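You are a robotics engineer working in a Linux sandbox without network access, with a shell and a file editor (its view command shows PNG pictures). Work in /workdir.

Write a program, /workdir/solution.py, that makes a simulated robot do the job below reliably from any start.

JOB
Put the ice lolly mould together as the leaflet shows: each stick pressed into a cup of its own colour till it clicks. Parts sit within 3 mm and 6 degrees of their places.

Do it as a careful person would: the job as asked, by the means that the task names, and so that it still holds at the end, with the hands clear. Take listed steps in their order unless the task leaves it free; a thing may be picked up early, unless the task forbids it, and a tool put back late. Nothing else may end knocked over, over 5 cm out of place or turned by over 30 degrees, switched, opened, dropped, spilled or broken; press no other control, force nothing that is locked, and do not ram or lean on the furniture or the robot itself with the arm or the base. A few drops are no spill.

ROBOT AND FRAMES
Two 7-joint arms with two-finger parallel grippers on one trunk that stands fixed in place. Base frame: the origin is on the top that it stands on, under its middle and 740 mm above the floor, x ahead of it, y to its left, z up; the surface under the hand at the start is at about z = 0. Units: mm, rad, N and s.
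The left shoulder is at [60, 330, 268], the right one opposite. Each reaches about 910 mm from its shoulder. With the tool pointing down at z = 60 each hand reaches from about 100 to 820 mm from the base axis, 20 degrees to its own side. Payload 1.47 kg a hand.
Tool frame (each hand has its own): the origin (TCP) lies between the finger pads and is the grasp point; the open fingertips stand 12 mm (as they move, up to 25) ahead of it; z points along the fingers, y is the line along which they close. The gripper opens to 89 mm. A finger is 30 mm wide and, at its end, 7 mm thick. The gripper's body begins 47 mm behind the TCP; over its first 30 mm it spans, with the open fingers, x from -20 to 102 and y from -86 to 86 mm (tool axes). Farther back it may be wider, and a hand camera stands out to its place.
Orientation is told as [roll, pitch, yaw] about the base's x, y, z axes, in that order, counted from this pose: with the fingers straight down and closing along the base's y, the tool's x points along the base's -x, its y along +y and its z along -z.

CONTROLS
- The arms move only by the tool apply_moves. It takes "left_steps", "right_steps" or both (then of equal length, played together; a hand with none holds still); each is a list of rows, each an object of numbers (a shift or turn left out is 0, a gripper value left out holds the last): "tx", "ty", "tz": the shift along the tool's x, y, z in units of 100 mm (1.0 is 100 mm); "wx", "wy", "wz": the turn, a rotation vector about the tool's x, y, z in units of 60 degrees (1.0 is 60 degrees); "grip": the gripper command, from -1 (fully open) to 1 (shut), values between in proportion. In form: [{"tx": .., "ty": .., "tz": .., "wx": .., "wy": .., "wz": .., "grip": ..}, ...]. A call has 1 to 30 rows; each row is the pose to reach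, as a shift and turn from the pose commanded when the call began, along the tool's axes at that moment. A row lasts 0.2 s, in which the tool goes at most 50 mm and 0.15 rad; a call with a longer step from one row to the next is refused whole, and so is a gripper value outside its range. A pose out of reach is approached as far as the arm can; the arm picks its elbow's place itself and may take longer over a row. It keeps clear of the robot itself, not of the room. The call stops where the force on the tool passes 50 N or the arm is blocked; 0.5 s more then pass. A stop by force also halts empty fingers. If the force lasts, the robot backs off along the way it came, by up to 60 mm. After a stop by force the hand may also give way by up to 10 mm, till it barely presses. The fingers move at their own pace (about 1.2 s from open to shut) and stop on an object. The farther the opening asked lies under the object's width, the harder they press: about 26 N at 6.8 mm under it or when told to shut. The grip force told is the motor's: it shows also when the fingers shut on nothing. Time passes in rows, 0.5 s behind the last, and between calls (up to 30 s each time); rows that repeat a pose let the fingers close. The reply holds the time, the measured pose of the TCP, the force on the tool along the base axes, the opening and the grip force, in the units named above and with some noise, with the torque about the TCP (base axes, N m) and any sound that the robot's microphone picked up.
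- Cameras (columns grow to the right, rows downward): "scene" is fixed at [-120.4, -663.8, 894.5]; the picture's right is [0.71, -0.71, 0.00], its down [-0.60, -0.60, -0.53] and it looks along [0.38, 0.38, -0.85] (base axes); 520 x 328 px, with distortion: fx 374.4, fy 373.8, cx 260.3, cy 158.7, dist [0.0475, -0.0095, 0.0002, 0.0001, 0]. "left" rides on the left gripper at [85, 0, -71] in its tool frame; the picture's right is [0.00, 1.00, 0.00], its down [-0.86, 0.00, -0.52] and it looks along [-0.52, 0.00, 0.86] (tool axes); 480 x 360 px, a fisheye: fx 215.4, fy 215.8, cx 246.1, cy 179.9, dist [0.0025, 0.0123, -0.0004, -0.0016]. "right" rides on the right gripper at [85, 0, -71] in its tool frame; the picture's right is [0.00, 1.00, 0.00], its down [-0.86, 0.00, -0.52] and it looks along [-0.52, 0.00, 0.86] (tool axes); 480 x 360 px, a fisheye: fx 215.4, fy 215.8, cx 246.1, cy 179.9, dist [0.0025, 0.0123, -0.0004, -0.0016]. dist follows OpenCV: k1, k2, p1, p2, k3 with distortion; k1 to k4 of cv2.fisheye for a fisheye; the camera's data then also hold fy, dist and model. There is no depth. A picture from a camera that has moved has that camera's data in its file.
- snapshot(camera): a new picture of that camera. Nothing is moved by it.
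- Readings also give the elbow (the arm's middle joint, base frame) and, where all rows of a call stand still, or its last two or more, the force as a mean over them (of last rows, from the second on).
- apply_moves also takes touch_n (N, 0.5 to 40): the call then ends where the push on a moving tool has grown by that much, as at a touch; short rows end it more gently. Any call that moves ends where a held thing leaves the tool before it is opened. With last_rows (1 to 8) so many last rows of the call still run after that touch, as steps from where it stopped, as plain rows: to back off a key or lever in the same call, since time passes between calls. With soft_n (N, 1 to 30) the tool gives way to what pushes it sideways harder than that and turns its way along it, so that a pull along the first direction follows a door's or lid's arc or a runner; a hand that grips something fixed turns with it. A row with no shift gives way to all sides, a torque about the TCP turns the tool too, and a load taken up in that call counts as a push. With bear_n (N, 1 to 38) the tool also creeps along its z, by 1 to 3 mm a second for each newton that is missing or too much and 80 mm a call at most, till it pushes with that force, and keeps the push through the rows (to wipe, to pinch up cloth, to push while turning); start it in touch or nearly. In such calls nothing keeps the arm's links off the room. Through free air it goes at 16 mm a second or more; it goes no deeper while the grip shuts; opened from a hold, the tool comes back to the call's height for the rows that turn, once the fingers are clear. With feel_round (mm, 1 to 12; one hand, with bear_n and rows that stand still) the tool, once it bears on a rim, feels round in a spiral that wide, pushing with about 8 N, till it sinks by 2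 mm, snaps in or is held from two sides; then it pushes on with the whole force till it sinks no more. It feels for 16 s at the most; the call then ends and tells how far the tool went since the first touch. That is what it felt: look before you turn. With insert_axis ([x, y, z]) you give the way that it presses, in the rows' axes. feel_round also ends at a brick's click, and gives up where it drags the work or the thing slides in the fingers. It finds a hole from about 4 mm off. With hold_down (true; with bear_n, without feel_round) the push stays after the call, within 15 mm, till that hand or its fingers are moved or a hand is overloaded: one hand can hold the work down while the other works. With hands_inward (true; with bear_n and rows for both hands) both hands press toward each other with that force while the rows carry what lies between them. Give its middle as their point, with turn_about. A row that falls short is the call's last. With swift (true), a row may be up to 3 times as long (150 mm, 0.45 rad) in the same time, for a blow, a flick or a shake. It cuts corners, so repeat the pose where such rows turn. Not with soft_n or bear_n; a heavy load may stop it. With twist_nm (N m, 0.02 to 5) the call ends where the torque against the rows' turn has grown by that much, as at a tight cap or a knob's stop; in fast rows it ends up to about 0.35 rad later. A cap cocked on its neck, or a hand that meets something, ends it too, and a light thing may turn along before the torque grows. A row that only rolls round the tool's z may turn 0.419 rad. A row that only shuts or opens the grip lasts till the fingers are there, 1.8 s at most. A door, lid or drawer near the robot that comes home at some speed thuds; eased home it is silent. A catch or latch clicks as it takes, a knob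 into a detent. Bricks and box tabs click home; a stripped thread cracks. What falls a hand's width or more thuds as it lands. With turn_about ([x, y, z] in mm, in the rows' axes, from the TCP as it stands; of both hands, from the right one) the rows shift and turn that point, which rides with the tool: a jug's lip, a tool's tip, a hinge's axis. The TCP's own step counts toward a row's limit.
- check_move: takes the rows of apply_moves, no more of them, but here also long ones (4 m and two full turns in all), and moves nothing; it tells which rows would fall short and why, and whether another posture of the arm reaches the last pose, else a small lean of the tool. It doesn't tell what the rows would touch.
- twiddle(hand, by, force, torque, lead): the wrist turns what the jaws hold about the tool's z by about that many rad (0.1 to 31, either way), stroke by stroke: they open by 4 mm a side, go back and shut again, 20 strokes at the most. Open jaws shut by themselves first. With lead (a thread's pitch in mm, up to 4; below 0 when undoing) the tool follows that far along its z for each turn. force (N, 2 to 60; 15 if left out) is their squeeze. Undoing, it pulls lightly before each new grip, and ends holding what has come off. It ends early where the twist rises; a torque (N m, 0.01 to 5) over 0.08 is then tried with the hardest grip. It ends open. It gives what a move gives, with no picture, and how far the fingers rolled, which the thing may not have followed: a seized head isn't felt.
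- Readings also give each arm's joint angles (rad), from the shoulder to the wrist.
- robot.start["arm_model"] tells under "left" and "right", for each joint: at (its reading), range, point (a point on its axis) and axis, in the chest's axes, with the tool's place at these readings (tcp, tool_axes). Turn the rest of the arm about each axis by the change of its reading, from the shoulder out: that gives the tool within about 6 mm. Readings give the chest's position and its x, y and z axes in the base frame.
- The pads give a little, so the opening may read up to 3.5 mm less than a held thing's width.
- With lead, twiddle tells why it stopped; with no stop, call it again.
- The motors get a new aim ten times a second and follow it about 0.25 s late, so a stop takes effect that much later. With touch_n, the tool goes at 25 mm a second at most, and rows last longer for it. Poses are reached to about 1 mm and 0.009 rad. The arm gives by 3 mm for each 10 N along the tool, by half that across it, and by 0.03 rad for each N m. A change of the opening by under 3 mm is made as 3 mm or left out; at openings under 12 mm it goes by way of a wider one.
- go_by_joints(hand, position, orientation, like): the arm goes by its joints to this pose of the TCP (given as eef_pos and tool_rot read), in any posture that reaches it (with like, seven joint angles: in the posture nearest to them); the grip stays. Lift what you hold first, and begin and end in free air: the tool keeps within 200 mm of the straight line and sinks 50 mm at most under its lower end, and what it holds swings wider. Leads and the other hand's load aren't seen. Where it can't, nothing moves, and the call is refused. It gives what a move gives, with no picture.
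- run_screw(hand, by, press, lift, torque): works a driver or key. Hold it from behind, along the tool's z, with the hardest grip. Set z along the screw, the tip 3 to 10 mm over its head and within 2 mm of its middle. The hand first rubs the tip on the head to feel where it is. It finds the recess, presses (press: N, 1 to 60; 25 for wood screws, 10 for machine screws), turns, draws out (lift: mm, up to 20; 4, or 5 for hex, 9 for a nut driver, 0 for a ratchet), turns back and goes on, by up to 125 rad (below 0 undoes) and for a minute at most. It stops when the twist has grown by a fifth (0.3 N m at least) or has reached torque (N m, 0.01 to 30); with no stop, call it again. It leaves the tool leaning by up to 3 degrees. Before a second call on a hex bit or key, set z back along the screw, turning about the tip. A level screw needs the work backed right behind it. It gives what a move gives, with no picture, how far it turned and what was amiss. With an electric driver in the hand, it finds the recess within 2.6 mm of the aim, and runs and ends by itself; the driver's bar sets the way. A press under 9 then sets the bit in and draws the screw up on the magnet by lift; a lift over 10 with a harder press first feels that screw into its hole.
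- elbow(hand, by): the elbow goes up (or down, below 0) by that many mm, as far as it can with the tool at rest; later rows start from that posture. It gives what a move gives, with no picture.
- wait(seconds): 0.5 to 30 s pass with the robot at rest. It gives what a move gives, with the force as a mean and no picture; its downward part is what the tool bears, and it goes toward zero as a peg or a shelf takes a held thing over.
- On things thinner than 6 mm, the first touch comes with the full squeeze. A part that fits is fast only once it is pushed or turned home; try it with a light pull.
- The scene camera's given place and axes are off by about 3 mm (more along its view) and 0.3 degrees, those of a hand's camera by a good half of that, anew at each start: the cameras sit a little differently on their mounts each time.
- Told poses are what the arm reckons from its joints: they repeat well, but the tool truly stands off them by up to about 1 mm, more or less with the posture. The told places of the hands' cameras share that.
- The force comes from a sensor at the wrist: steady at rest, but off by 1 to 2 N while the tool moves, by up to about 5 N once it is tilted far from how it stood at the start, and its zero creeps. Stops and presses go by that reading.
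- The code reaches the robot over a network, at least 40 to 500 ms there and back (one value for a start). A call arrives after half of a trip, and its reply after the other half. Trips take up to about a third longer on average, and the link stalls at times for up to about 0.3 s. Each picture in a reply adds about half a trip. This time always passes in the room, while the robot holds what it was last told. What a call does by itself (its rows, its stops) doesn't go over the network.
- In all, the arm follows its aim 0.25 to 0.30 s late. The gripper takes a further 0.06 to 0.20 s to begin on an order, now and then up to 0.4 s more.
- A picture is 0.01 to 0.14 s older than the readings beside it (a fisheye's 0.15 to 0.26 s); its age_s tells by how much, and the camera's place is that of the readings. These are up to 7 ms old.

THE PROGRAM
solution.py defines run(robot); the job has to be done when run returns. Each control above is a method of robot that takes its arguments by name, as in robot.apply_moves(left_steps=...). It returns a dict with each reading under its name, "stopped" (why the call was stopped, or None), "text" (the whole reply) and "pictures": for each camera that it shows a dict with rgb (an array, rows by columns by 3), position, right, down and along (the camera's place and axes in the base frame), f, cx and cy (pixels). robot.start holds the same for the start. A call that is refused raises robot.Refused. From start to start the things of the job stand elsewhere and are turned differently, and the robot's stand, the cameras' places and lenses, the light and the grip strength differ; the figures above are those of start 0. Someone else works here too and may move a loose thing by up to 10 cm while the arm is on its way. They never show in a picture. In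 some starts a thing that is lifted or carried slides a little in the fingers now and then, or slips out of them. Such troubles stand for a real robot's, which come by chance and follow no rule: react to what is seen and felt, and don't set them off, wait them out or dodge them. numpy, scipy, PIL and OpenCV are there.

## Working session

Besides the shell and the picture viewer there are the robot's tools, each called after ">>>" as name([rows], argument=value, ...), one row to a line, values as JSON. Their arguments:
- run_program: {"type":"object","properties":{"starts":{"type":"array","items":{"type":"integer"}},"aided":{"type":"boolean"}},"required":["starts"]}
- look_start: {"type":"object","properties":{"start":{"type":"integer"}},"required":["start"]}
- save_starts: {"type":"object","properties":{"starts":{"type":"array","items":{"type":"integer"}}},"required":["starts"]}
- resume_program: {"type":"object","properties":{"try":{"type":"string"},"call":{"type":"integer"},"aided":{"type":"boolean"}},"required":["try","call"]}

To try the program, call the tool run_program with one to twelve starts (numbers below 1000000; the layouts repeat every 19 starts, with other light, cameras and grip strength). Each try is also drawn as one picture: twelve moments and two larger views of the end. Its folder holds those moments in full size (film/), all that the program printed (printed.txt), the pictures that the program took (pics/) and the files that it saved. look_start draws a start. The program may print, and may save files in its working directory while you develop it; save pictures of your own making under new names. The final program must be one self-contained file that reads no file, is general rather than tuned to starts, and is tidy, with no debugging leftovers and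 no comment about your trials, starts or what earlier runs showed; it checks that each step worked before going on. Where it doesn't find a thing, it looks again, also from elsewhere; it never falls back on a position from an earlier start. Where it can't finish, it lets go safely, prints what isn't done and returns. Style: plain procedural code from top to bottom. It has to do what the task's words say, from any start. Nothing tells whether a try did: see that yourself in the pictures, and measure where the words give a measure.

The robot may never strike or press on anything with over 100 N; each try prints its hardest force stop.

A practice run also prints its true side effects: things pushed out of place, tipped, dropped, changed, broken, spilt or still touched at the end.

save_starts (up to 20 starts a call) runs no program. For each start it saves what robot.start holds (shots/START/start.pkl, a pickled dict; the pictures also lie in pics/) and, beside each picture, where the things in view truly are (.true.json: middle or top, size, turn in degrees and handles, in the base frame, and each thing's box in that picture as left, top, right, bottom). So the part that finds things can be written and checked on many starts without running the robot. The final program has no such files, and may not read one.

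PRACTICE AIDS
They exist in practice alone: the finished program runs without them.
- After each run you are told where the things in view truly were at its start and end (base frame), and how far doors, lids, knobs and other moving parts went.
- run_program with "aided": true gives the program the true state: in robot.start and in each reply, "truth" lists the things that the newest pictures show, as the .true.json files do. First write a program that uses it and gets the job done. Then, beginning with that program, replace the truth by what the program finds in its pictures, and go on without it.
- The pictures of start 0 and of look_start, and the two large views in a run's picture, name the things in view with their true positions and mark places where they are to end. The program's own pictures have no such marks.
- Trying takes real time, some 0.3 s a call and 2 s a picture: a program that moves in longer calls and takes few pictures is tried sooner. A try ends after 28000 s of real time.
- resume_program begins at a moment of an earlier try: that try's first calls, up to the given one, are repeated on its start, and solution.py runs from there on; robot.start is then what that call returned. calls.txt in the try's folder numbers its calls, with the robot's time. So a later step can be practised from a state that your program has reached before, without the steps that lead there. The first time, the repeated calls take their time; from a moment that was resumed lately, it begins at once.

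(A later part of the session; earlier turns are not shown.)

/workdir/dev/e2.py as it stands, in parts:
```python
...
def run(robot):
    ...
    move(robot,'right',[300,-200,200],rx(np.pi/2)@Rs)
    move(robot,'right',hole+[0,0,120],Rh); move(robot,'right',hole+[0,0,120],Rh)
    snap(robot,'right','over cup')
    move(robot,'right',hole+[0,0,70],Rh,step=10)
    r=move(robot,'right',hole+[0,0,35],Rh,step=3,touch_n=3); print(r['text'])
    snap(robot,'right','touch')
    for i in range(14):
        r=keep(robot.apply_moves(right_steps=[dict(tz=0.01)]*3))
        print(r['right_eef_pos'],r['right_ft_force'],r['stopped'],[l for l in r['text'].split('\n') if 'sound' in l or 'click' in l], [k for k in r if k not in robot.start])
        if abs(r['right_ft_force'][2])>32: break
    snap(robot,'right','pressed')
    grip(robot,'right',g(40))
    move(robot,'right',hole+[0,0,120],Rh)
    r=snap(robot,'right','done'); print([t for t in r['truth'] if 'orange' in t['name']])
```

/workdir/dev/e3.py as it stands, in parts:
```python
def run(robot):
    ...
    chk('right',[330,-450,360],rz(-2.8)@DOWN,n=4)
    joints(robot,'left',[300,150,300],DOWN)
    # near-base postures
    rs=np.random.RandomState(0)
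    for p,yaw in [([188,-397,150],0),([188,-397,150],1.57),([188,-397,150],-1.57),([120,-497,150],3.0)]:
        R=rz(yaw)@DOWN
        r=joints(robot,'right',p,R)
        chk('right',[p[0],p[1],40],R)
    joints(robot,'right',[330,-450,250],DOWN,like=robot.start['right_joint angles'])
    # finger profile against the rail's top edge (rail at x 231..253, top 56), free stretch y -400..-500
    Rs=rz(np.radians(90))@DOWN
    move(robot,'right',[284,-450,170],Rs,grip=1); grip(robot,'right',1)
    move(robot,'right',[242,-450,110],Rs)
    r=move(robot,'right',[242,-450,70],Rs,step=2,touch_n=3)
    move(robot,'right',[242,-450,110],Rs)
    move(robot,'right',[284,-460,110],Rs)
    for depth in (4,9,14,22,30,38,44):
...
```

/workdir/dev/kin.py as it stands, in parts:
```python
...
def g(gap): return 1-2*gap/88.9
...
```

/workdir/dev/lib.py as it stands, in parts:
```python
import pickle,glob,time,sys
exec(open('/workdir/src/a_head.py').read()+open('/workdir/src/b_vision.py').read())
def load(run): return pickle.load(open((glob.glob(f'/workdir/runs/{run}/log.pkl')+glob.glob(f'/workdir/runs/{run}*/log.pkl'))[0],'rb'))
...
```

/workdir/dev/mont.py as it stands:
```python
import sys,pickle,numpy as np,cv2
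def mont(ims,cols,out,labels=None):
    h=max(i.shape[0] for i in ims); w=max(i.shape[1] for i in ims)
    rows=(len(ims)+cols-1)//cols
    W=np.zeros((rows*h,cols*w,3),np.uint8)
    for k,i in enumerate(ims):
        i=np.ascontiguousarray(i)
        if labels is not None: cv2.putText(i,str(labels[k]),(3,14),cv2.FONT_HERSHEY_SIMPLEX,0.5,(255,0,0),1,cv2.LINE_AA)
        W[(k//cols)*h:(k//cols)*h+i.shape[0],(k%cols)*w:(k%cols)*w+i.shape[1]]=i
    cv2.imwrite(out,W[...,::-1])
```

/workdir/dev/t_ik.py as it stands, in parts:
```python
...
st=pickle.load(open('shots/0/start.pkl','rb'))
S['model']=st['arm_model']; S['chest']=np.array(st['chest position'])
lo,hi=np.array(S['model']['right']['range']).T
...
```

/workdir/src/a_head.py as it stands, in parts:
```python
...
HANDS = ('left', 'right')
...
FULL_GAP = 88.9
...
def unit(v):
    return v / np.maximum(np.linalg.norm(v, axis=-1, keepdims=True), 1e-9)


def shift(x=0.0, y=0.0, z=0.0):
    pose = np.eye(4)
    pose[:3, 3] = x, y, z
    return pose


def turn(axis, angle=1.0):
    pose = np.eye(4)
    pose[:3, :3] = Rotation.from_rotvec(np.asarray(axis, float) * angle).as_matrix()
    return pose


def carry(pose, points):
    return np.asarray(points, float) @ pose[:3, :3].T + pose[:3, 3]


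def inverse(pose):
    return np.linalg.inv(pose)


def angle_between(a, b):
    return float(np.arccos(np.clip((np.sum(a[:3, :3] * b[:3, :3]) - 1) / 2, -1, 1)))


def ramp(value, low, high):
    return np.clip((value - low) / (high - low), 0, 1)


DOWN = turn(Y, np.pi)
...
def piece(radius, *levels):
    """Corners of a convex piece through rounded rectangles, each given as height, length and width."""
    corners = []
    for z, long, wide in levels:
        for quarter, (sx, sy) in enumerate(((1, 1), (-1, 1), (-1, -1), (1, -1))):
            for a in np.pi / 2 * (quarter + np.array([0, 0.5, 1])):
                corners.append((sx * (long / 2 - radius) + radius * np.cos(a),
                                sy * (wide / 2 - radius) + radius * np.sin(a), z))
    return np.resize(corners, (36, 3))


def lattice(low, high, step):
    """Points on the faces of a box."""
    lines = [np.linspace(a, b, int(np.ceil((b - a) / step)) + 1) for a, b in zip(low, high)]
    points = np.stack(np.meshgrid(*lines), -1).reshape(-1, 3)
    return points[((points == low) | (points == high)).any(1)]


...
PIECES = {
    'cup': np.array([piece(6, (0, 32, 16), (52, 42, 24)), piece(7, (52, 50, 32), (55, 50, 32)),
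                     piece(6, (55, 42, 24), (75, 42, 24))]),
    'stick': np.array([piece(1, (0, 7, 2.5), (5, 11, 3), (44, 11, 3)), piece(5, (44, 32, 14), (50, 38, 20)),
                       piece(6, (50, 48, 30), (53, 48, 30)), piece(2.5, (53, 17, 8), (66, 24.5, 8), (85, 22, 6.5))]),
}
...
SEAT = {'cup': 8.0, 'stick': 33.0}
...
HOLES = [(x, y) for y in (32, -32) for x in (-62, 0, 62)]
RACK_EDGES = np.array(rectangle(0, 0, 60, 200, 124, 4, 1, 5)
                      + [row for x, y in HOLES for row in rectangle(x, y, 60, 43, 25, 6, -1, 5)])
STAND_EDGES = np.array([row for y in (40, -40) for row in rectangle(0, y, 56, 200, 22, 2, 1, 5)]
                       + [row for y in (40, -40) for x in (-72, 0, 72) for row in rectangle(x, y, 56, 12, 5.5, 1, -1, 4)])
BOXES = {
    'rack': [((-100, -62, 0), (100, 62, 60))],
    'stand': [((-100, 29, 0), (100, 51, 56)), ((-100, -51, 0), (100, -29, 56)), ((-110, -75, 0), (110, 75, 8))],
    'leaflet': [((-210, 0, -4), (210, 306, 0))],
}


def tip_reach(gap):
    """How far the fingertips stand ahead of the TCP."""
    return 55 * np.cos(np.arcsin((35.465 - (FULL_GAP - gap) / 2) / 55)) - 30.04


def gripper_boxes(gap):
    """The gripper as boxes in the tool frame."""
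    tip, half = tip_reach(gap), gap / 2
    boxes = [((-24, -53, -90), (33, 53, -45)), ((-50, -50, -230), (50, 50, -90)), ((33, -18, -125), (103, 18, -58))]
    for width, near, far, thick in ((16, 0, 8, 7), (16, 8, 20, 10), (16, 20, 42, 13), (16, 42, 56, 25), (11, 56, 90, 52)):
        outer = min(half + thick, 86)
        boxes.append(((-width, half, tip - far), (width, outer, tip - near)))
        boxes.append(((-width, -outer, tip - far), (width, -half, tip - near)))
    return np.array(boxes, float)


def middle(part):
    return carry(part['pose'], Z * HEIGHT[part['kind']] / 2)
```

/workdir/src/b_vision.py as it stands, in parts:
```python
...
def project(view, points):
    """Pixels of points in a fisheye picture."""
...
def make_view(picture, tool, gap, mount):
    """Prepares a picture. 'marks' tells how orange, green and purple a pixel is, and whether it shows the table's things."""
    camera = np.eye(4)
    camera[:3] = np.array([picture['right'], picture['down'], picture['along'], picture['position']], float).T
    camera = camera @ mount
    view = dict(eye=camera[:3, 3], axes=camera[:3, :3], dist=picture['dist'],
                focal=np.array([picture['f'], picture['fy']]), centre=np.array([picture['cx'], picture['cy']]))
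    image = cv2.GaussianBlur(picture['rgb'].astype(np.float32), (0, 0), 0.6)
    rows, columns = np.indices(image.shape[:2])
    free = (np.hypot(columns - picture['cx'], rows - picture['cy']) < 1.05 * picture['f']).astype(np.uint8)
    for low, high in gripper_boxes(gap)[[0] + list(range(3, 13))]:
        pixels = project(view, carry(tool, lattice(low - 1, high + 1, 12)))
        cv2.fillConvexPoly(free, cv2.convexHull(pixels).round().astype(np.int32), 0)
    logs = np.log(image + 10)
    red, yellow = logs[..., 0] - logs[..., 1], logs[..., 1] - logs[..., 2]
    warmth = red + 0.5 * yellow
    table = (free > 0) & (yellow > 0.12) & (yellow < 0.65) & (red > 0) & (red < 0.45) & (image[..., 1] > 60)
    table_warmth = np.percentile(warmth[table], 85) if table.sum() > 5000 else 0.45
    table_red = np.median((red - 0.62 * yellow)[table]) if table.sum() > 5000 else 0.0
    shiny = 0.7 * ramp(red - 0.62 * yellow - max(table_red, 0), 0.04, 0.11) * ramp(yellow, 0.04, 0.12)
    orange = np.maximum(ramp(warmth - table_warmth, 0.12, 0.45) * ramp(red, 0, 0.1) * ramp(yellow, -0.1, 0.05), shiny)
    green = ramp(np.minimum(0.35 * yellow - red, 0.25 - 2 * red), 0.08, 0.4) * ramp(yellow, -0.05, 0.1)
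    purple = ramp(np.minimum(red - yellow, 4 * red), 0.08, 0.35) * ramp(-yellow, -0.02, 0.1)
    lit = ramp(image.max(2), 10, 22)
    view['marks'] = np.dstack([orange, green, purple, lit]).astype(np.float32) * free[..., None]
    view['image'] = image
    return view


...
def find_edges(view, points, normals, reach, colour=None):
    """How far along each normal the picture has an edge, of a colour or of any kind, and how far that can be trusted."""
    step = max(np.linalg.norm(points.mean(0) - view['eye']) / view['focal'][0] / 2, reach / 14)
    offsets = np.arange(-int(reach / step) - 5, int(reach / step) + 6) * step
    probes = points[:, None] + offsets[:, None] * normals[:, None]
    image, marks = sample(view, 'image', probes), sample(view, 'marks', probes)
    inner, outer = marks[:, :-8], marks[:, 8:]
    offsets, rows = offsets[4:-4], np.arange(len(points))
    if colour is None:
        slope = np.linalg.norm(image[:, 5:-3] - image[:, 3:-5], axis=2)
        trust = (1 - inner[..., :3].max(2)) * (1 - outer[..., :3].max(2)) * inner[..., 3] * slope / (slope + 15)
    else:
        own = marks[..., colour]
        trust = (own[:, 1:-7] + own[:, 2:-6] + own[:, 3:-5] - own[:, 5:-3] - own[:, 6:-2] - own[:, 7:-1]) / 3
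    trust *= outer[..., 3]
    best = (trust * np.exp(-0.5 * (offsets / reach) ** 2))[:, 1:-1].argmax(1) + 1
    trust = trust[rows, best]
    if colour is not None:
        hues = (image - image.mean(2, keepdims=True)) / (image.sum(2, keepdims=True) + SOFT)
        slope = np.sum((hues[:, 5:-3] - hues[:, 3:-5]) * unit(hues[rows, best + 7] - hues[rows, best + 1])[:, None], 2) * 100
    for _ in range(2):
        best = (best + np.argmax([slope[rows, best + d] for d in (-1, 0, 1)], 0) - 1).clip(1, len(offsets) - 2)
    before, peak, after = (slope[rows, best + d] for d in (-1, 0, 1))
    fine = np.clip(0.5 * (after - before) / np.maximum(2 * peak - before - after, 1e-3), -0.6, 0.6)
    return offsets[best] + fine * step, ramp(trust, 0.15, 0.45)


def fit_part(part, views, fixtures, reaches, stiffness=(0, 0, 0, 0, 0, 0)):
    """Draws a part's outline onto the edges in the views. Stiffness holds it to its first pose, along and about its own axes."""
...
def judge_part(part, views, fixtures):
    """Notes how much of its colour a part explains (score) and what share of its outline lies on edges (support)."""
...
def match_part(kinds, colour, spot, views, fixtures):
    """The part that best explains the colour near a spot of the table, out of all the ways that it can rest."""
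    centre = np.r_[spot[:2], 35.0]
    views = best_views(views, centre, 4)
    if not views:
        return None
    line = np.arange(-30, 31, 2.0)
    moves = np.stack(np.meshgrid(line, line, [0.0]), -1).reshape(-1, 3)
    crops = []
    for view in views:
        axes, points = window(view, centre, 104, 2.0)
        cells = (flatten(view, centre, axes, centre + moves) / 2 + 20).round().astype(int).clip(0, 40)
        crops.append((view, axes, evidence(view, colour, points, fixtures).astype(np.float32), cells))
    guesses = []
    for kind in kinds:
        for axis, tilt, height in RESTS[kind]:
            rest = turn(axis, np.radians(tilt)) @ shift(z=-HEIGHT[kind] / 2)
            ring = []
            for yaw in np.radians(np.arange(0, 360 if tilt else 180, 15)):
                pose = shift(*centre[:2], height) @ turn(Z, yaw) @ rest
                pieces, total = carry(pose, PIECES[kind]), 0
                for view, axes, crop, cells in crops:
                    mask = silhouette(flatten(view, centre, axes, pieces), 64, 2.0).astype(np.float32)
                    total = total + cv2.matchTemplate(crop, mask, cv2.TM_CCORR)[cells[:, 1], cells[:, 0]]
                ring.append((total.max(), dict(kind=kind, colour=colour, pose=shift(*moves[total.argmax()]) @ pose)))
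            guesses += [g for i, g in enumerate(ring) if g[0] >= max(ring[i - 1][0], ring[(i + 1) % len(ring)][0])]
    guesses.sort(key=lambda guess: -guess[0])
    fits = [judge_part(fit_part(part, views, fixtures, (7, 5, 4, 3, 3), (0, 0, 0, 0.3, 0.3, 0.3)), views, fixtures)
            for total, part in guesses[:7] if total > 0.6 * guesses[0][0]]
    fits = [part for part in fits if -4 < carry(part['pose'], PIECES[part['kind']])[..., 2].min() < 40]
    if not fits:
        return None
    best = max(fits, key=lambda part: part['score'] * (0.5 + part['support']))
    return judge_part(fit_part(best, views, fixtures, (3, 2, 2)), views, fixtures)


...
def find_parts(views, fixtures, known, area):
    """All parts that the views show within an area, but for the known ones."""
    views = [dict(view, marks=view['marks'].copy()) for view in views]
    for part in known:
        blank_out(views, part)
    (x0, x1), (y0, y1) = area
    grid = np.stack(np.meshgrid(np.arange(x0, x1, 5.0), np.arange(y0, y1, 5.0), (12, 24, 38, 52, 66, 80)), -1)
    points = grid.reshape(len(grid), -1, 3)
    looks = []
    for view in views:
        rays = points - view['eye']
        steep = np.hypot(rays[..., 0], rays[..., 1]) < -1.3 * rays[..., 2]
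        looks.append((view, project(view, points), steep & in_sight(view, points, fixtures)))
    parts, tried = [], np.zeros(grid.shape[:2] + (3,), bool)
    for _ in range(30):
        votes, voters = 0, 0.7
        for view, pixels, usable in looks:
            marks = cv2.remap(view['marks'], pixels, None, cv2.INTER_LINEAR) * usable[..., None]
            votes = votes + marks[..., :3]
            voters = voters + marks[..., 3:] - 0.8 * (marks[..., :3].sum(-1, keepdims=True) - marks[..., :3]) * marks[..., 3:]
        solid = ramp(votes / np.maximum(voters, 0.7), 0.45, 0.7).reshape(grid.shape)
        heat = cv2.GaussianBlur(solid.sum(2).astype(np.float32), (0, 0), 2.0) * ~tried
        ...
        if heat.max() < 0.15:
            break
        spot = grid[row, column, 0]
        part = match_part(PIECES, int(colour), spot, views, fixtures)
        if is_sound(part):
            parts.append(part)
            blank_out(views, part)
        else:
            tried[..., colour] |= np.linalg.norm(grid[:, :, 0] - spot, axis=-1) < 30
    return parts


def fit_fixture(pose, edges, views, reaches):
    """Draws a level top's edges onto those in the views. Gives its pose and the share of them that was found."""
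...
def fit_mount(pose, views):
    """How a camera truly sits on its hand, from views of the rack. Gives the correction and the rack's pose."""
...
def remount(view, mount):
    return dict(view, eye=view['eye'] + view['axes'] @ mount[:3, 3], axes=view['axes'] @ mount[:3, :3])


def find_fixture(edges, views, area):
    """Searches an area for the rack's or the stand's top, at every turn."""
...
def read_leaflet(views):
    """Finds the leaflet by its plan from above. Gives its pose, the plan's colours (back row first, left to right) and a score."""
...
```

```bash
cd /workdir/dev; python - <<'E'
s=open('../src/b_vision.py').read()
s=s.replace("hues = (image - image.mean(2, keepdims=True)) / (image.sum(2, keepdims=True) + SOFT)","hues = image - image.mean(2, keepdims=True)").replace("[:, None], 2) * 100","[:, None], 2)")
open('../src/b_vision.py','w').write(s)
import pickle,numpy as np
st=pickle.load(open('../shots/0/start.pkl','rb'))
for h in ('left','right'):
    for k,v in st['arm_model'][h].items(): print(h,k,np.round(v,2).tolist())
for s in range(19):
    st=pickle.load(open(f'../shots/{s}/start.pkl','rb'))
    print(s,st['left_eef_pos'],st['right_eef_pos'],np.round(st['left_joint angles'],1),np.round(st['right_joint angles'],1),st['chest position'],st['chest axes'][0])
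E
python t4.py; cat ../truths.py | head -30
```

```text
left at [0.84, 0.14, 0.05, 1.5, -0.01, 1.51, -2.25]
left range [[-3.05, 3.05], [-2.02, 2.06], [-3.05, 3.05], [-0.05, 3.16], [-3.05, 3.05], [-1.66, 3.11], [-3.05, 3.05]]
left point [[60.0, 330.0, 0.0], [60.0, 330.0, 0.0], [86.5, 300.2, 290.3], [119.2, 259.8, 283.2], [337.7, -9.4, 339.0], [337.7, -9.4, 339.0], [385.5, -68.5, 241.9]]
left axis [[0.0, 0.0, -1.0], [0.75, 0.66, 0.0], [-0.09, 0.1, -0.99], [0.78, 0.63, -0.01], [-0.63, 0.78, 0.06], [0.78, 0.63, 0.0], [0.0, -0.0, 1.0]]
start 2 12 t 6.9 min sup 0.50 score 752
start 4 11 t 8.3 min sup 0.57 score 462
   BAD orange lolly stick   [267.0, -420.0, 26.0] tilt 111 d [ 0.8 -0.1 -6.8] dtilt 1 dyaw 2 score 1189 sup 0.61
   MISSED green lolly stick [359.0, -369.0, 22.0] 114
start 5 12 t 6.3 min sup 0.66 score 694
start 8 12 t 6.3 min sup 0.66 score 646
start 9 12 t 6.4 min sup 0.60 score 292
start 12 12 t 6.3 min sup 0.60 score 459
start 13 12 t 6.4 min sup 0.49 score 453
start 16 12 t 6.6 min sup 0.48 score 323
start 17 12 t 6.0 min sup 0.62 score 494
start 18 12 t 6.4 min sup 0.54 score 740
import json,glob
for s in range(4,19):
    seen={}
    for c in ['scene','left','right']:
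        for t in json.load(open(f'shots/{s}/pics/000_{c}.true.json'))['things']:
            seen[(t['name'],tuple(t.get('centre',t.get('top',[0]))))]=t
    print('== start',s)
    out=[]
    for k in sorted(seen,key=lambda k:(k[0].split()[-1],k[0])):
        t=seen[k]
        if 'yaw' not in t: out.append(str(t)); continue
        n=t['name'].replace('lolly ','').split()
        out.append(f"{n[0][:2] if n[-1] in('cup','stick') else n[0]}{n[-1][0].upper()}{[int(v) for v in t['centre']]}y{int(t['yaw'])}"+(f"t{t['tilt']}" if t['tilt'] else ''))
    print(' '.join(out).replace(', ',','))Traceback (most recent call last):
  File "<stdin>", line 7, in <module>
    return _wrapfunc(a, 'round', decimals=decimals, out=out)
    return _wrapit(obj, method, *args, **kwds)
    result = getattr(arr, method)(*args, **kwds)
numpy._core._exceptions._UFuncOutputCastingError: Cannot cast ufunc 'multiply' output from dtype('float64') to dtype('bool') with casting rule 'same_kind'
```

```bash
cd /workdir/dev; python - <<'E'
import pickle,numpy as np
st=pickle.load(open('../shots/0/start.pkl','rb'))
for h in ('left','right'):
    for k,v in st['arm_model'][h].items(): print(h,k,v)
for s in range(19):
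    st=pickle.load(open(f'../shots/{s}/start.pkl','rb'))
    print(s,st['left_eef_pos'],st['right_eef_pos'],np.round(st['left_joint angles'],1),np.round(st['right_joint angles'],1),st['chest position'],st['chest axes'][0])
E
cd ..; sed -i 's/range(4,19)/range(19)/' truths.py; python truths.py
```

```text
left at [0.84387, 0.13648, 0.0466, 1.49732, -0.00663, 1.50849, -2.25165]
left range [[-3.05433, 3.05433], [-2.02458, 2.05949], [-3.05433, 3.05433], [-0.05236, 3.15905], [-3.05433, 3.05433], [-1.65806, 3.10669], [-3.05433, 3.05433]]
left point [[60.0, 330.0, 0.0], [60.0, 330.0, 0.0], [86.5, 300.2, 290.3], [119.2, 259.8, 283.2], [337.7, -9.4, 339.0], [337.7, -9.4, 339.0], [385.5, -68.5, 241.9]]
left axis [[0.0, 0.0, -1.0], [0.7472, 0.6646, 0.0], [-0.0904, 0.1017, -0.9907], [0.7771, 0.6294, -0.0063], [-0.6278, 0.7758, 0.0629], [0.7774, 0.6291, 0.0003], [0.0001, -0.0006, 1.0]]
left slides [False, False, False, False, False, False, False]
left tcp [385.5, -68.4, 92.1]
left tool_axes [[-1.0, 0.0005, 0.0001], [0.0005, 1.0, 0.0006], [-0.0001, 0.0006, -1.0]]
right at [-0.94736, -0.65502, 0.33877, 2.18166, 0.20316, 1.58563, 2.47121]
right range [[-3.05433, 3.05433], [-2.02458, 2.05949], [-3.05433, 3.05433], [-0.05236, 3.15905], [-3.05433, 3.05433], [-1.65806, 3.10669], [-3.05433, 3.05433]]
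right point [[60.0, -330.0, 0.0], [60.0, -330.0, 0.0], [-44.2, -185.1, 232.4], [-7.1, -206.8, 262.5], [269.8, -406.9, 343.9], [269.8, -406.9, 343.9], [329.3, -454.3, 246.9]]
right axis [[0.0, 0.0, 1.0], [0.8119, 0.5838, 0.0], [-0.3557, 0.4946, 0.793], [0.612, 0.7645, -0.2024], [0.7826, -0.6223, 0.0159], [0.6224, 0.7827, -0.0007], [0.0003, -0.0012, -1.0]]
right slides [False, False, False, False, False, False, False]
right tcp [329.3, -454.5, 97.1]
right tool_axes [[-1.0, 0.0013, -0.0003], [0.0013, 1.0, -0.0012], [0.0003, -0.0012, -1.0]]
0 [385.4, -68.5, 360.2] [329.3, -454.4, 365.0] [ 0.8  0.1  0.   1.5 -0.   1.5 -2.3] [-0.9 -0.7  0.3  2.2  0.2  1.6  2.5] [-0.0, -0.0, 268.0] [1.0, -0.0004, 0.0]
1 [318.9, -31.5, 368.8] [372.1, -462.6, 312.6] [ 0.6 -0.1  0.3  1.8  0.   1.5 -2.2] [-1.  -0.6  0.5  2.2  0.3  1.4  2.5] [0.1, -0.1, 268.1] [1.0, 0.0, 0.0]
2 [317.8, -42.3, 368.9] [67.8, -730.3, 335.0] [ 0.8 -0.1  0.2  1.7  0.   1.5 -2.2] [-1.5 -0.3 -0.   2.  -0.   1.4  1.6] [-0.0, -0.1, 268.0] [1.0, -0.0004, 0.0]
3 [387.1, -59.8, 289.1] [69.1, -730.5, 316.3] [ 0.8  0.1  0.1  1.7 -0.   1.3 -2.3] [-1.4 -0.3 -0.1  2.1 -0.   1.3  1.6] [0.2, -0.1, 268.1] [1.0, -0.0004, 0.0]
4 [455.2, -83.0, 301.8] [371.1, -548.7, 369.0] [ 0.7  0.3  0.1  1.4 -0.   1.4 -2.3] [-1.  -0.3  0.3  2.   0.1  1.5  2.4] [0.1, -0.2, 268.1] [1.0, -0.0004, 0.0]
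5 [455.2, -83.9, 299.0] [68.4, -730.4, 286.7] [ 0.8  0.3  0.1  1.4 -0.   1.4 -2.3] [-1.5 -0.3 -0.   2.1 -0.   1.3  1.6] [0.1, -0.1, 268.0] [1.0, 0.0, 0.0]
6 [389.9, -38.7, 306.3] [67.6, -730.4, 329.4] [ 0.8  0.1  0.1  1.8 -0.   1.3 -2.3] [-1.5 -0.3 -0.   2.  -0.   1.4  1.6] [0.0, -0.1, 267.8] [1.0, -0.0004, 0.0]
7 [386.9, -58.5, 327.8] [347.6, -538.6, 357.7] [ 0.8  0.1  0.1  1.6 -0.   1.4 -2.3] [-0.9 -0.4  0.2  2.1  0.1  1.5  2.4] [0.1, 0.3, 267.9] [1.0, 0.0, 0.0]
8 [387.0, -57.7, 339.3] [186.2, -710.2, 333.0] [ 0.8  0.1  0.   1.6 -0.   1.4 -2.3] [-1.2 -0.3 -0.   2.  -0.   1.4  1.9] [-0.2, -0.0, 268.1] [1.0, 0.0, 0.0]
9 [390.3, -33.0, 291.6] [378.7, -422.0, 346.5] [ 0.8  0.   0.1  1.8 -0.   1.3 -2.3] [-1.  -0.6  0.5  2.2  0.3  1.5  2.6] [0.1, 0.4, 267.9] [1.0, -0.0004, 0.0]
10 [462.6, -13.1, 289.1] [437.1, -438.2, 283.5] [ 0.5  0.2  0.2  1.7 -0.   1.3 -2.4] [-1.2 -0.4  0.8  2.2  0.3  1.3  2.6] [0.3, -0.2, 268.0] [1.0, -0.0004, 0.0]
11 [514.4, -8.2, 298.6] [67.8, -730.3, 338.7] [ 0.3  0.3  0.4  1.4 -0.1  1.4 -2.4] [-1.5 -0.3 -0.   2.  -0.   1.4  1.6] [0.2, -0.2, 267.9] [1.0, -0.0004, 0.0]
12 [385.0, -72.7, 364.4] [186.5, -709.7, 351.2] [ 0.7  0.2  0.2  1.5 -0.   1.5 -2.2] [-1.2 -0.3 -0.   2.  -0.   1.4  1.9] [0.1, -0.1, 268.0] [1.0, 0.0, 0.0]
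13 [461.9, -25.1, 358.4] [68.5, -731.1, 367.6] [ 0.6  0.2  0.2  1.4 -0.   1.5 -2.4] [-1.5 -0.3 -0.   1.9 -0.   1.5  1.6] [-0.1, 0.1, 267.9] [1.0, -0.0004, 0.0]
14 [462.8, -8.0, 304.8] [67.9, -730.6, 310.1] [ 0.5  0.2  0.2  1.6 -0.   1.4 -2.4] [-1.5 -0.3 -0.   2.1  0.   1.3  1.6] [-0.1, -0.0, 268.0] [1.0, 0.0, 0.0]
15 [389.0, -41.3, 300.3] [68.1, -730.5, 367.6] [ 0.8  0.1  0.1  1.8 -0.   1.3 -2.3] [-1.5 -0.3 -0.   1.9 -0.   1.5  1.6] [-0.0, 0.0, 268.0] [1.0, -0.0004, 0.0]
16 [389.4, -38.6, 294.6] [68.4, -730.1, 356.5] [ 0.8  0.1  0.1  1.8 -0.   1.3 -2.3] [-1.5 -0.3 -0.   1.9 -0.   1.5  1.6] [-0.0, 0.0, 268.0] [1.0, 0.0, 0.0]
17 [492.9, -15.0, 332.7] [68.4, -730.5, 268.9] [ 0.5  0.3  0.2  1.4 -0.   1.5 -2.4] [-1.6 -0.3  0.   2.2  0.   1.2  1.6] [0.0, 0.0, 267.8] [1.0, 0.0, 0.0]
18 [461.8, -21.0, 332.7] [68.3, -730.3, 289.1] [ 0.5  0.2  0.3  1.5 -0.1  1.4 -2.4] [-1.5 -0.3 -0.   2.1 -0.   1.3  1.6] [-0.1, 0.1, 268.1] [1.0, 0.0, 0.0]
== start 0
cupB[290,110,4]y-91 stickB[282,-405,28]y-90 grC[316,132,46]y-175 grC[314,13,46]y46 orC[435,134,14]y88t82 orC[250,111,46]y-91 puC[248,39,46]y-91 puC[386,32,38]y146 mouldL[533,-168,133]y-91 rackR[268,-145,30]y-84 grS[274,-526,18]y6t111 grS[322,-333,55]y-90 orS[242,-333,55]y-90 orS[378,-508,16]y-56t98 puS[322,-405,55]y-90 puS[93,-506,18]y33t111
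== start 1
cupB[278,43,4]y-93 stickB[289,-455,28]y-95 grC[233,66,46]y-5 grC[313,-31,46]y-93 orC[318,40,46]y-93 orC[386,-44,38]y-40 puC[240,-1,46]y-66 puC[322,112,46]y-93 mouldL[539,-153,133]y-92 rackR[266,-192,30]y-18 grS[243,-523,55]y-95 grS[335,-387,55]y-95 orS[255,-380,55]y-95 orS[377,-553,18]y111t111 puS[328,-459,55]y-95 puS[249,-452,55]y-95
== start 2
cupB[282,45,4]y-90 grC[256,112,46]y28 grC[337,-13,46]y77 orC[401,80,14]y99t82 orC[242,45,46]y-90 puC[218,-24,46]y-10 puC[351,118,46]y73 mouldL[546,-163,133]y-88 rackR[292,-184,30]y9 grS[177,-509,18]y164t111 grS[374,-372,22]y3t114 orS[185,-436,18]y-93t111 orS[282,-542,26]y153t111 puS[341,-442,54]y-179t3 puS[242,-455,55]y-90
== start 3
cupB[288,36,4]y-84 grC[241,103,46]y-84 grC[322,-58,46]y108 orC[328,40,46]y-84 orC[122,11,14]y-111t82 puC[267,-67,46]y113 puC[321,111,46]y-84 mouldL[538,-156,133]y-89 rackR[253,-203,30]y-177 grS[282,-572,18]y-10t111 grS[375,-356,22]y-156t114 orS[242,-383,55]y-90 orS[352,-553,26]y126t124 puS[322,-455,55]y-90 puS[263,-458,53]y-19t8 {'name': 'blue school t-shirt','centre': [500.0,224.0,32.0],'corners': [[548.0,106.0,8.0],[599.0,180.0,2.0],[430.0,323.0,4.0],[399.0,275.0,4.0]],'top_z': 111.0,'own_corners': [[421.0,219.0,1.0],[493.0,228.0,1.0],[549.0,126.0,1.0],[445.0,301.0,1.0]],'lies_open': 0.2,'neck': [584.0,202.0,5.0],'box': [447,219,486,267]}
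== start 4
cupB[282,45,4]y-90 stickB[273,-464,28]y-87 grC[209,114,46]y-2 grC[306,-3,46]y-72 orC[380,-3,38]y-108 orC[242,45,46]y-90 puC[242,-27,46]y-90 puC[322,117,46]y-90 mouldL[560,-263,133]y-88 rackR[295,-194,30]y-138 grS[183,-548,22]y-5t114 grS[359,-369,22]y157t114 orS[267,-420,26]y20t111 orS[317,-534,55]y-87 puS[313,-462,55]y-87 puS[233,-466,55]y-87
== start 5
cupB[282,45,4]y-90 grC[227,116,46]y105 grC[327,-59,46]y72 orC[305,8,46]y11 orC[387,-60,38]y-86 puC[221,-25,46]y-93 puC[322,117,46]y-90 {'name': 'dial','centre': [800.0,-240.0,208.0],'moves': 'turns','axis': [0.0,0.0,-1.0],'pivot': [800.0,-240.0,199.0],'now': 0.0,'shut_open': [0.0,355.0]} mouldL[555,-153,133]y-90 rackR[317,-186,30]y-11 grS[210,-588,18]y-130t111 grS[374,-402,22]y-166t107 orS[220,-398,53]y0t8 orS[342,-518,54]y-145t6 puS[283,-444,26]y161t111 puS[242,-455,55]y-90
== start 6
cupB[282,45,4]y-90 grC[209,-43,46]y-87 grC[382,36,38]y-7 orC[346,-48,46]y92 orC[259,47,46]y56 puC[264,-29,46]y-114 puC[322,117,46]y-90 mouldL[559,-138,133]y-85 rackR[252,-216,30]y81 grS[182,-558,18]y-164t111 grS[322,-383,55]y-90 orS[260,-380,54]y-56t5 orS[350,-588,18]y-38t111 puS[376,-490,21]y-35t101 puS[281,-466,26]y175t111 {'name': 'blue school t-shirt','centre': [500.0,224.0,32.0],'corners': [[548.0,106.0,8.0],[599.0,180.0,2.0],[430.0,323.0,4.0],[399.0,275.0,4.0]],'top_z': 111.0,'own_corners': [[421.0,219.0,1.0],[493.0,228.0,1.0],[549.0,126.0,1.0],[445.0,301.0,1.0]],'lies_open': 0.2,'neck': [584.0,202.0,5.0],'box': [446,222,483,263]}
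== start 7
cupB[279,44,4]y-85 stickB[292,-468,28]y-98 grC[234,113,46]y-85 grC[315,-45,46]y105 orC[207,34,46]y76 orC[383,-66,38]y144 puC[245,-31,46]y-85 puC[314,119,46]y-85 mouldL[535,-242,133]y-90 rackR[248,-238,30]y-3 grS[200,-551,24]y-141t115 grS[341,-402,55]y-98 orS[262,-392,55]y-98 orS[364,-565,24]y-10t116 puS[332,-474,55]y-98 puS[252,-463,55]y-98
== start 8
cupB[282,45,4]y-90 stickB[285,-456,28]y-88 grC[386,74,38]y68 grC[281,-50,46]y-1 orC[322,45,46]y-90 orC[375,-67,38]y93 puC[253,16,46]y164 puC[280,115,46]y79 mouldL[541,-136,133]y-93 rackR[264,-177,30]y1 grS[248,-529,55]y-88 grS[383,-377,18]y160t111 orS[281,-354,26]y-143t124 orS[372,-575,22]y-48t114 puS[350,-458,51]y152t13 puS[264,-442,54]y5t3
== start 9
cupB[290,95,4]y-94 stickB[282,-405,28]y-90 grC[231,141,46]y-14 grC[384,154,38]y91 orC[241,6,46]y-177 orC[270,86,46]y-5 puC[314,7,46]y-42 puC[335,165,46]y-94 mouldL[552,-115,133]y-84 rackR[292,-140,30]y170 grS[188,-397,22]y-165t114 grS[322,-333,55]y-90 orS[242,-333,55]y-90 orS[336,-473,54]y-103t1 puS[378,-409,21]y-27t104 puS[281,-408,26]y-23t111
== start 10
cupB[273,119,4]y-99 stickB[267,-355,28]y-90 grC[385,156,38]y-14 grC[362,32,38]y-134 orC[312,113,46]y-99 orC[233,126,46]y-99 puC[222,54,46]y-99 puC[323,184,46]y-99 mouldL[521,-158,133]y-94 rackR[267,-161,30]y179 grS[258,-449,26]y127t111 grS[307,-283,55]y-90 orS[227,-283,55]y-90 orS[361,-484,18]y82t111 puS[307,-355,55]y-90 puS[227,-355,55]y-90
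== start 11
cupB[282,45,4]y-90 grC[284,51,46]y-78 grC[300,-58,46]y-68 orC[385,31,38]y147 orC[382,-58,38]y-113 puC[242,-27,46]y-90 puC[322,117,46]y-90 mouldL[558,-146,133]y-86 rackR[251,-216,30]y-81 grS[228,-597,18]y-113t111 grS[322,-383,55]y-90 orS[242,-383,55]y-90 orS[291,-550,26]y-131t111 puS[322,-455,55]y-90 puS[242,-455,55]y-90 {'name': 'blue school t-shirt','centre': [500.0,224.0,32.0],'corners': [[548.0,106.0,8.0],[599.0,180.0,2.0],[430.0,323.0,4.0],[399.0,275.0,4.0]],'top_z': 111.0,'own_corners': [[421.0,219.0,1.0],[493.0,228.0,1.0],[549.0,126.0,1.0],[445.0,301.0,1.0]],'lies_open': 0.2,'neck': [584.0,202.0,5.0],'box': [444,221,482,262]}
== start 12
cupB[272,28,4]y-85 stickB[282,-455,28]y-90 grC[227,96,46]y-85 grC[376,-33,38]y142 orC[312,31,46]y-85 orC[232,25,46]y-85 puC[147,-19,14]y-108t82 puC[279,-55,46]y144 mouldL[542,-217,133]y-85 rackR[268,-258,30]y173 grS[192,-534,22]y-31t114 grS[322,-383,55]y-90 orS[242,-383,55]y-90 orS[362,-560,18]y108t111 puS[340,-455,54]y77t8 puS[242,-455,55]y-90
== start 13
cupB[292,45,4]y-86 grC[274,115,46]y-69 grC[336,-24,46]y-86 orC[408,32,14]y119t82 orC[235,38,46]y44 puC[241,-57,46]y51 puC[326,120,46]y-86 mouldL[555,-188,133]y-88 rackR[282,-205,30]y-90 grS[202,-595,18]y-113t111 grS[299,-347,17]y180t104 orS[242,-383,55]y-90 orS[281,-528,26]y3t111 puS[322,-455,55]y-90 puS[242,-455,55]y-90 {'name': 'blue school t-shirt','centre': [500.0,224.0,32.0],'corners': [[548.0,106.0,8.0],[599.0,180.0,2.0],[430.0,323.0,4.0],[399.0,275.0,4.0]],'top_z': 111.0,'own_corners': [[421.0,219.0,1.0],[493.0,228.0,1.0],[549.0,126.0,1.0],[445.0,301.0,1.0]],'lies_open': 0.2,'neck': [584.0,202.0,5.0],'box': [437,216,479,258]}
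== start 14
cupB[282,45,4]y-90 grC[265,-33,46]y73 grC[354,-53,46]y70 orC[210,-19,46]y87 orC[230,49,46]y-10 puC[385,52,38]y48 puC[261,115,46]y-167 mouldL[500,-262,133]y-89 rackR[247,-213,30]y41 grS[237,-530,55]y-94 grS[326,-392,55]y-94 orS[246,-387,55]y-94 orS[274,-577,18]y-3t111 puS[321,-464,55]y-94 puS[242,-458,55]y-94 {'name': 'blue school t-shirt','centre': [500.0,224.0,32.0],'corners': [[547.0,107.0,8.0],[599.0,180.0,2.0],[429.0,324.0,4.0],[399.0,275.0,4.0]],'top_z': 111.0,'own_corners': [[421.0,220.0,1.0],[493.0,228.0,1.0],[549.0,126.0,1.0],[445.0,301.0,1.0]],'lies_open': 0.2,'neck': [584.0,202.0,5.0],'box': [441,220,486,270]}
== start 15
cupB[282,45,4]y-90 grC[242,117,46]y-90 grC[397,-9,14]y135t82 orC[353,51,46]y71 orC[259,13,46]y-40 puC[224,-64,46]y167 puC[322,117,46]y-90 mouldL[539,-247,133]y-85 rackR[287,-219,30]y22 grS[270,-556,26]y114t111 grS[286,-389,26]y-18t111 orS[242,-383,55]y-90 orS[322,-527,55]y-90 puS[322,-455,55]y-90 puS[242,-455,55]y-90 {'name': 'blue school t-shirt','centre': [500.0,224.0,32.0],'corners': [[548.0,106.0,8.0],[599.0,180.0,2.0],[430.0,323.0,4.0],[399.0,275.0,4.0]],'top_z': 111.0,'own_corners': [[421.0,219.0,1.0],[493.0,228.0,1.0],[549.0,126.0,1.0],[445.0,301.0,1.0]],'lies_open': 0.2,'neck': [584.0,202.0,5.0],'box': [435,215,478,258]}
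== start 16
cupB[233,51,4]y-96 grC[321,-54,38]y-112 grC[249,1,46]y-63 orC[366,49,14]y109t82 orC[166,55,46]y89 puC[185,-17,46]y-96 puC[313,107,46]y-104 mouldL[499,-245,133]y-90 rackR[269,-226,30]y167 grS[121,-518,18]y159t111 grS[269,-388,55]y-91 orS[189,-386,55]y-91 orS[297,-547,26]y137t124 puS[230,-448,27]y-94t68 puS[187,-458,55]y-87 {'name': 'blue school t-shirt','centre': [450.0,224.0,32.0],'corners': [[497.0,107.0,8.0],[549.0,180.0,2.0],[379.0,324.0,4.0],[349.0,275.0,4.0]],'top_z': 111.0,'own_corners': [[371.0,220.0,1.0],[443.0,228.0,1.0],[499.0,126.0,1.0],[395.0,301.0,1.0]],'lies_open': 0.2,'neck': [534.0,202.0,5.0],'box': [442,213,479,252]}
== start 17
cupB[282,45,4]y-90 grC[242,117,46]y-90 grC[407,-44,23]y-2t81 orC[384,35,38]y-143 orC[242,45,46]y-90 puC[209,-27,46]y47 puC[322,117,46]y-90 mouldL[555,-265,133]y-90 rackR[298,-196,30]y102 grS[202,-577,18]y-165t111 grS[340,-383,55]y-95 orS[261,-376,55]y-95 orS[310,-577,23]y-78t115 puS[295,-486,26]y150t111 puS[119,-497,26]y-133t112 {'name': 'blue school t-shirt','centre': [500.0,224.0,32.0],'corners': [[547.0,107.0,8.0],[599.0,180.0,2.0],[429.0,324.0,4.0],[399.0,275.0,4.0]],'top_z': 111.0,'own_corners': [[421.0,220.0,1.0],[493.0,228.0,1.0],[549.0,126.0,1.0],[445.0,301.0,1.0]],'lies_open': 0.2,'neck': [584.0,202.0,5.0],'box': [446,222,493,279]}
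== start 18
cupB[282,45,4]y-90 grC[242,117,46]y-90 grC[306,51,46]y-81 orC[377,-27,38]y-112 orC[223,37,46]y147 puC[220,-60,46]y-75 puC[322,117,46]y-90 mouldL[523,-207,133]y-90 rackR[329,-197,30]y-93 grS[195,-555,26]y-120t124 grS[314,-387,55]y-92 orS[282,-334,23]y-87t115 orS[288,-564,26]y-93t111 puS[267,-491,27]y-81t68 puS[231,-456,55]y-94 {'name': 'blue school t-shirt','centre': [500.0,224.0,32.0],'corners': [[547.0,107.0,8.0],[599.0,180.0,2.0],[429.0,324.0,4.0],[399.0,275.0,4.0]],'top_z': 111.0,'own_corners': [[421.0,220.0,1.0],[493.0,228.0,1.0],[549.0,126.0,1.0],[445.0,301.0,1.0]],'lies_open': 0.2,'neck': [584.0,202.0,5.0],'box': [447,220,490,273]}
```

```bash
cd /workdir/src; python - <<'E'
s=open('a_head.py').read()
a=s.index('def gripper_boxes'); b=s.index('def middle')
s=s[:a]+'''def gripper_boxes(inner, outer):
    """The gripper's half on the tool's +y side as boxes, with the room that a finger sweeps between two openings."""
    tip = tip_reach(inner)
    boxes = [((-width, inner / 2, tip - far), (width, min(outer / 2 + thick, 86), tip - near))
             for width, near, far, thick in ((16, 0, 8, 7), (16, 8, 20, 10), (16, 20, 42, 13), (16, 42, 56, 25), (11, 56, 90, 52))]
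    return np.array(boxes + [((-24, -53, -90), (33, 53, -45)), ((-50, -50, -230), (50, 50, -90)),
                             ((33, -18, -125), (103, 18, -58))], float)


def skin(pieces):
    """Points on the sides of convex pieces."""
    rings = pieces.reshape(-1, 3, 12, 3)
    share = np.linspace(0, 1, 16)[:, None, None, None, None]
    rings = rings + share * (np.roll(rings, 1, 2) - rings)
    points = (rings[:, :, :2] + share[..., None] * (rings[:, :, 1:] - rings[:, :, :2])).reshape(-1, 3)
    return points[np.unique((points / (4, 3, 3)).round(), axis=0, return_index=True)[1]]


SKIN = {kind: np.vstack([skin(pieces), pieces.reshape(-1, 3)]) for kind, pieces in PIECES.items()}


'''+s[b:]
s=s.replace("return np.resize(corners, (36, 3))","return np.array(corners + corners[-12:] * (3 - len(levels)))")
s=s.replace("    'leaflet': [((-210, 0, -4), (210, 306, 0))],\n}\n","    'leaflet': [((-210, 0, -4), (210, 306, 0))],\n}\nFIXTURE_SKIN = {name: np.vstack([lattice(low, high, step) for low, high in BOXES[name]])\n                for name, step in (('rack', 6), ('stand', 5), ('leaflet', 12))}\n")
open('a_head.py','w').write(s)
s=open('b_vision.py').read()
s=s.replace('''    for low, high in gripper_boxes(gap)[[0] + list(range(3, 13))]:
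        pixels = project(view, carry(tool, lattice(low - 1, high + 1, 12)))
        cv2.fillConvexPoly(free, cv2.convexHull(pixels).round().astype(np.int32), 0)
''','''    for low, high in gripper_boxes(gap, gap)[:6]:
        for side in (1, -1):
            pixels = project(view, carry(tool, lattice(low - 1, high + 1, 12) * (1, side, 1)))
            cv2.fillConvexPoly(free, cv2.convexHull(pixels).round().astype(np.int32), 0)
''')
s=s.replace('''    centre = np.r_[spot[:2], 35.0]
''','''    on_rack = 'rack' in fixtures and (np.abs(carry(inverse(fixtures['rack']), spot)[:2]) < (100, 62)).all()
    ground = 52.0 if on_rack else 0.0
    centre = np.r_[spot[:2], ground + 35]
''').replace("pose = shift(*centre[:2], height) @","pose = shift(*centre[:2], height + (ground if tilt else ground / 3)) @").replace("[..., 2].min() < 40]","[..., 2].min() < ground + 40]")
open('b_vision.py','w').write(s)
E
cat > c_motion.py <<'E'
# ---------------------------------------------------------------- the arms

def forward(arm, joints):
    """Tool places and axes, and the joints' points and axes, for rows of joint angles."""
    axes, place = np.tile(np.eye(3), (len(joints), 1, 1)), np.tile(arm['chest'], (len(joints), 1))
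    points, hinges = [], []
    for i in range(7):
        hinge, point = unit(np.array(arm['axis'][i])), np.array(arm['point'][i])
        points.append(axes @ point + place)
        hinges.append(axes @ hinge)
        cross, angle = np.cross(np.eye(3), hinge), (joints[:, i] - arm['at'][i])[:, None, None]
        axes = axes @ (np.eye(3) + np.sin(angle) * cross + (1 - np.cos(angle)) * (cross @ cross))
        place = points[-1] - axes @ point
    return axes @ arm['tcp'] + place, axes @ np.array(arm['tool_axes']).T, np.stack(points, 1), np.stack(hinges, 1)


def postures(arm, goals):
    """Joint angles for each goal from several first guesses, and how awkward each is (infinite if it fails)."""
    guesses = [(0, 0, 0, 1.7, 0, 1.4, roll) for roll in (-2, 0, 2)]
    guesses += [(0, -0.2, 0, elbow, side * twist, bend, roll) for side in (1, -1) for roll in (-1.5, 1.5)
                for elbow, twist, bend in ((2.0, 1.2, 0.7), (2.8, 2.7, -0.5))]
    low, high = np.array(arm['range']).T
    joints = np.tile(np.array(guesses, float), (len(goals), 1))
    goals = np.repeat(goals, len(guesses), 0)
    outward = goals[:, :3, 3] - arm['shoulder']
    joints[:, 0] = arm['axis'][0][2] * np.arctan2(outward[:, 1], outward[:, 0])
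    for step in range(45):
        places, axes, points, hinges = forward(arm, joints)
        turns = Rotation.from_matrix(goals[:, :3, :3] @ axes.transpose(0, 2, 1)).as_rotvec()
        errors = np.c_[(goals[:, :3, 3] - places) / 300, turns][..., None]
        effect = np.concatenate([np.cross(hinges, places[:, None] - points) / 300, hinges], 2).transpose(0, 2, 1)
        ease = 0.25 * (np.exp((low - joints) / 0.2) - np.exp((joints - high) / 0.2))[..., None] * (step < 37)
        inner = effect @ effect.transpose(0, 2, 1) + 0.001 * np.eye(6)
        change = (ease + effect.transpose(0, 2, 1) @ np.linalg.solve(inner, errors - effect @ ease))[..., 0]
        joints = np.clip(joints + change / np.maximum(1, 2 * np.abs(change).max(1, keepdims=True)), low + 0.04, high - 0.04)
    costs = 3 * np.exp(-np.minimum(joints - low, high - joints) / 0.15).sum(1) + np.exp((0.75 - joints[:, 3]) / 0.15)
    costs += 1.5 * ramp(joints[:, 5], 0.6, 0) + 0.2 * joints[:, 2] ** 2 + 0.05 * joints[:, 4] ** 2
    sound = (np.abs(errors).max((1, 2)) < 0.004) & (points[:, 3, 2] > 380) & (points[:, 5, 2] > 170)
    return joints.reshape(-1, len(guesses), 7), np.where(sound, costs, np.inf).reshape(-1, len(guesses))


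def strain(job, hand, goals):
    """How awkward each goal is for an arm at best."""
    costs = np.full(len(goals), np.inf)
    near = np.linalg.norm(goals[:, :3, 3] - 150 * goals[:, :3, 2] - job['arms'][hand]['shoulder'], axis=1) < 790
    if near.any():
        costs[near] = postures(job['arms'][hand], goals[near])[1].min(1)
    return costs


def tool(job, hand):
    pose = shift(*job['reply'][hand + '_eef_pos'])
    pose[:3, :3] = Rotation.from_euler('xyz', job['reply'][hand + '_tool_rot']).as_matrix()
    return pose @ DOWN


def gap(job, hand):
    return job['reply'][hand + '_finger_gap']


def grip_value(opening):
    return float(np.clip(1 - 2 * opening / FULL_GAP, -1, 1))


def between(start, goal, step, angle, spin=0):
    """Poses from one to another in steps; spin adds whole turns about the vertical."""
    twist = Rotation.from_matrix(goal[:3, :3] @ start[:3, :3].T).as_rotvec()
    way = goal[:3, 3] - start[:3, 3]
    count = int(max(np.linalg.norm(way) / step, np.linalg.norm(twist + 2 * np.pi * spin * Z) / angle)) + 1
    poses = []
    for share in np.arange(1, count + 1) / count:
        pose = turn(Z, 2 * np.pi * spin * share) @ turn(twist, share) @ start
        pose[:3, 3] = start[:3, 3] + share * way
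        poses.append(pose)
    return poses


def rows_for(start, poses):
    rows, last = [], np.zeros(3)
    for pose in poses:
        pose = inverse(start) @ pose
        twist = Rotation.from_matrix(pose[:3, :3]).as_rotvec()
        last = min((twist, twist - 2 * np.pi * unit(twist)), key=lambda vector: np.linalg.norm(vector - last))
        rows.append(dict(zip(('tx', 'ty', 'tz', 'wx', 'wy', 'wz'), np.r_[pose[:3, 3] / 100, last * 3 / np.pi].tolist())))
    return rows


def in_reach(job, hand, waypoints):
    return 'every row is in reach' in job['robot'].check_move(**{hand + '_steps': rows_for(tool(job, hand), waypoints)})


def is_at(job, hand, goal):
    now = tool(job, hand)
    return np.linalg.norm(now[:3, 3] - goal[:3, 3]) < 6 and angle_between(now, goal) < 0.06


def move(job, hand, waypoints, step=45, opening=None, **options):
    """Moves through waypoints in straight lines and tells whether the hand got there."""
    start = tool(job, hand)
    poses = [pose for a, b in zip([start] + waypoints, waypoints) for pose in between(a, b, step, 0.14)]
    for first in range(0, len(poses), 21):
        rows = rows_for(poses[first - 1] if first else start, poses[first:first + 21])
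        if opening is not None:
            rows = [dict(row, grip=grip_value(opening)) for row in rows]
        job['reply'] = job['robot'].apply_moves(**{hand + '_steps': rows}, **options)
        if job['reply']['stopped'] or not is_at(job, hand, poses[first + len(rows) - 1]):
            return False
    return True


def set_gap(job, hand, opening):
    job['reply'] = job['robot'].apply_moves(**{hand + '_steps': [dict(grip=grip_value(opening))]})


def raised(pose, height):
    return shift(z=max(0.0, height - pose[2, 3])) @ pose


def travel(job, hand, goal, then=(), opening=None):
    """Goes up, over the things and down to a goal, in a posture from which the poses in 'then' can be reached too."""
    arm, then = job['arms'][hand], list(then)
    start = tool(job, hand)
    height = 235 if job['held'] and job['held']['hand'] == hand else 175
    up, over = raised(start, height), raised(goal, height)
    yaw = Rotation.from_matrix(goal[:3, :3] @ start[:3, :3].T).as_rotvec()[2]
    room = min(230, *(np.linalg.norm((pose[:3, 3] - arm['shoulder'])[:2]) for pose in (up, over)))
    for spin in (0, -np.sign(yaw)):
        crossing = between(up, over, 88, 0.41, spin)
        for pose in crossing[:-1]:
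            outward = (pose[:3, 3] - arm['shoulder'])[:2]
            pose[:2, 3] += unit(outward) * max(0.0, room - np.linalg.norm(outward))
        way = [up] * int(up[2, 3] > start[2, 3]) + crossing + [goal] * int(over[2, 3] > goal[2, 3])
        if in_reach(job, hand, way + then):
            return move(job, hand, way, opening=opening)
    joints, costs = postures(arm, np.array(([goal] + then)[-1:]))
    tried = []
    for like in joints[0][np.argsort(costs[0])[:np.isfinite(costs).sum()]]:
        if len(tried) == 3 or any(np.abs(like - other).max() < 1 for other in tried):
            continue
        tried.append(like)
        move(job, hand, [raised(tool(job, hand), 300)], opening=opening)
        over = raised(goal, 300)
        try:
            job['reply'] = job['robot'].go_by_joints(
                hand=hand, position=over[:3, 3].tolist(), like=like.tolist(),
                orientation=Rotation.from_matrix((over @ DOWN)[:3, :3]).as_euler('xyz').tolist())
        except job['robot'].Refused:
            continue
        if job['reply']['stopped']:
            return False
        if in_reach(job, hand, [goal] + then):
            return move(job, hand, [goal], opening=opening)
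    return False


def park(job, hand):
    """Takes a hand out of the other's way."""
    now = tool(job, hand)
    place = np.array([250, 470, 280] if hand == 'left' else [230, -640, 280])
    if np.linalg.norm(now[:3, 3] - place) > 30:
        goals = np.array([shift(*place) @ turn(Z, yaw) @ DOWN for yaw in np.radians(np.arange(0, 360, 30))])
        costs = strain(job, hand, goals) + [0.3 * angle_between(now, goal) for goal in goals]
        any(travel(job, hand, goals[i]) for i in np.argsort(costs)[:3])


def other(hand):
    return HANDS[1 - HANDS.index(hand)]


# ---------------------------------------------------------------- room for the gripper

def obstacles(job, centre, leave_out=None):
    """Points on all that a gripper must not meet round a place: dense nearby and sparse farther off."""
    clouds = [carry(pose, FIXTURE_SKIN[name]) for name, pose in job['fixtures'].items()]
    clouds += [carry(part['pose'], SKIN[part['kind']]) for part in job['loose'] + seated(job) if part is not leave_out]
    clouds += [job['trunk']]
    points = np.vstack(clouds)
    distance = np.linalg.norm((points - centre)[:, :2], axis=1)
    return points[(distance < 75) | ((distance < 300) & (np.arange(len(points)) % 5 == 0))]


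def clearance(tools, boxes, points):
    """The least distance of points, and of the table, from the gripper at each of several poses."""
    room = np.zeros(len(tools))
    for i, (pose, halves) in enumerate(zip(tools, boxes)):
        room[i] = point_room(pose, halves, points)
        rise = pose[2, :3] * (1, -np.sign(pose[2, 1]), 1)
        rise[1] = -abs(pose[2, 1])
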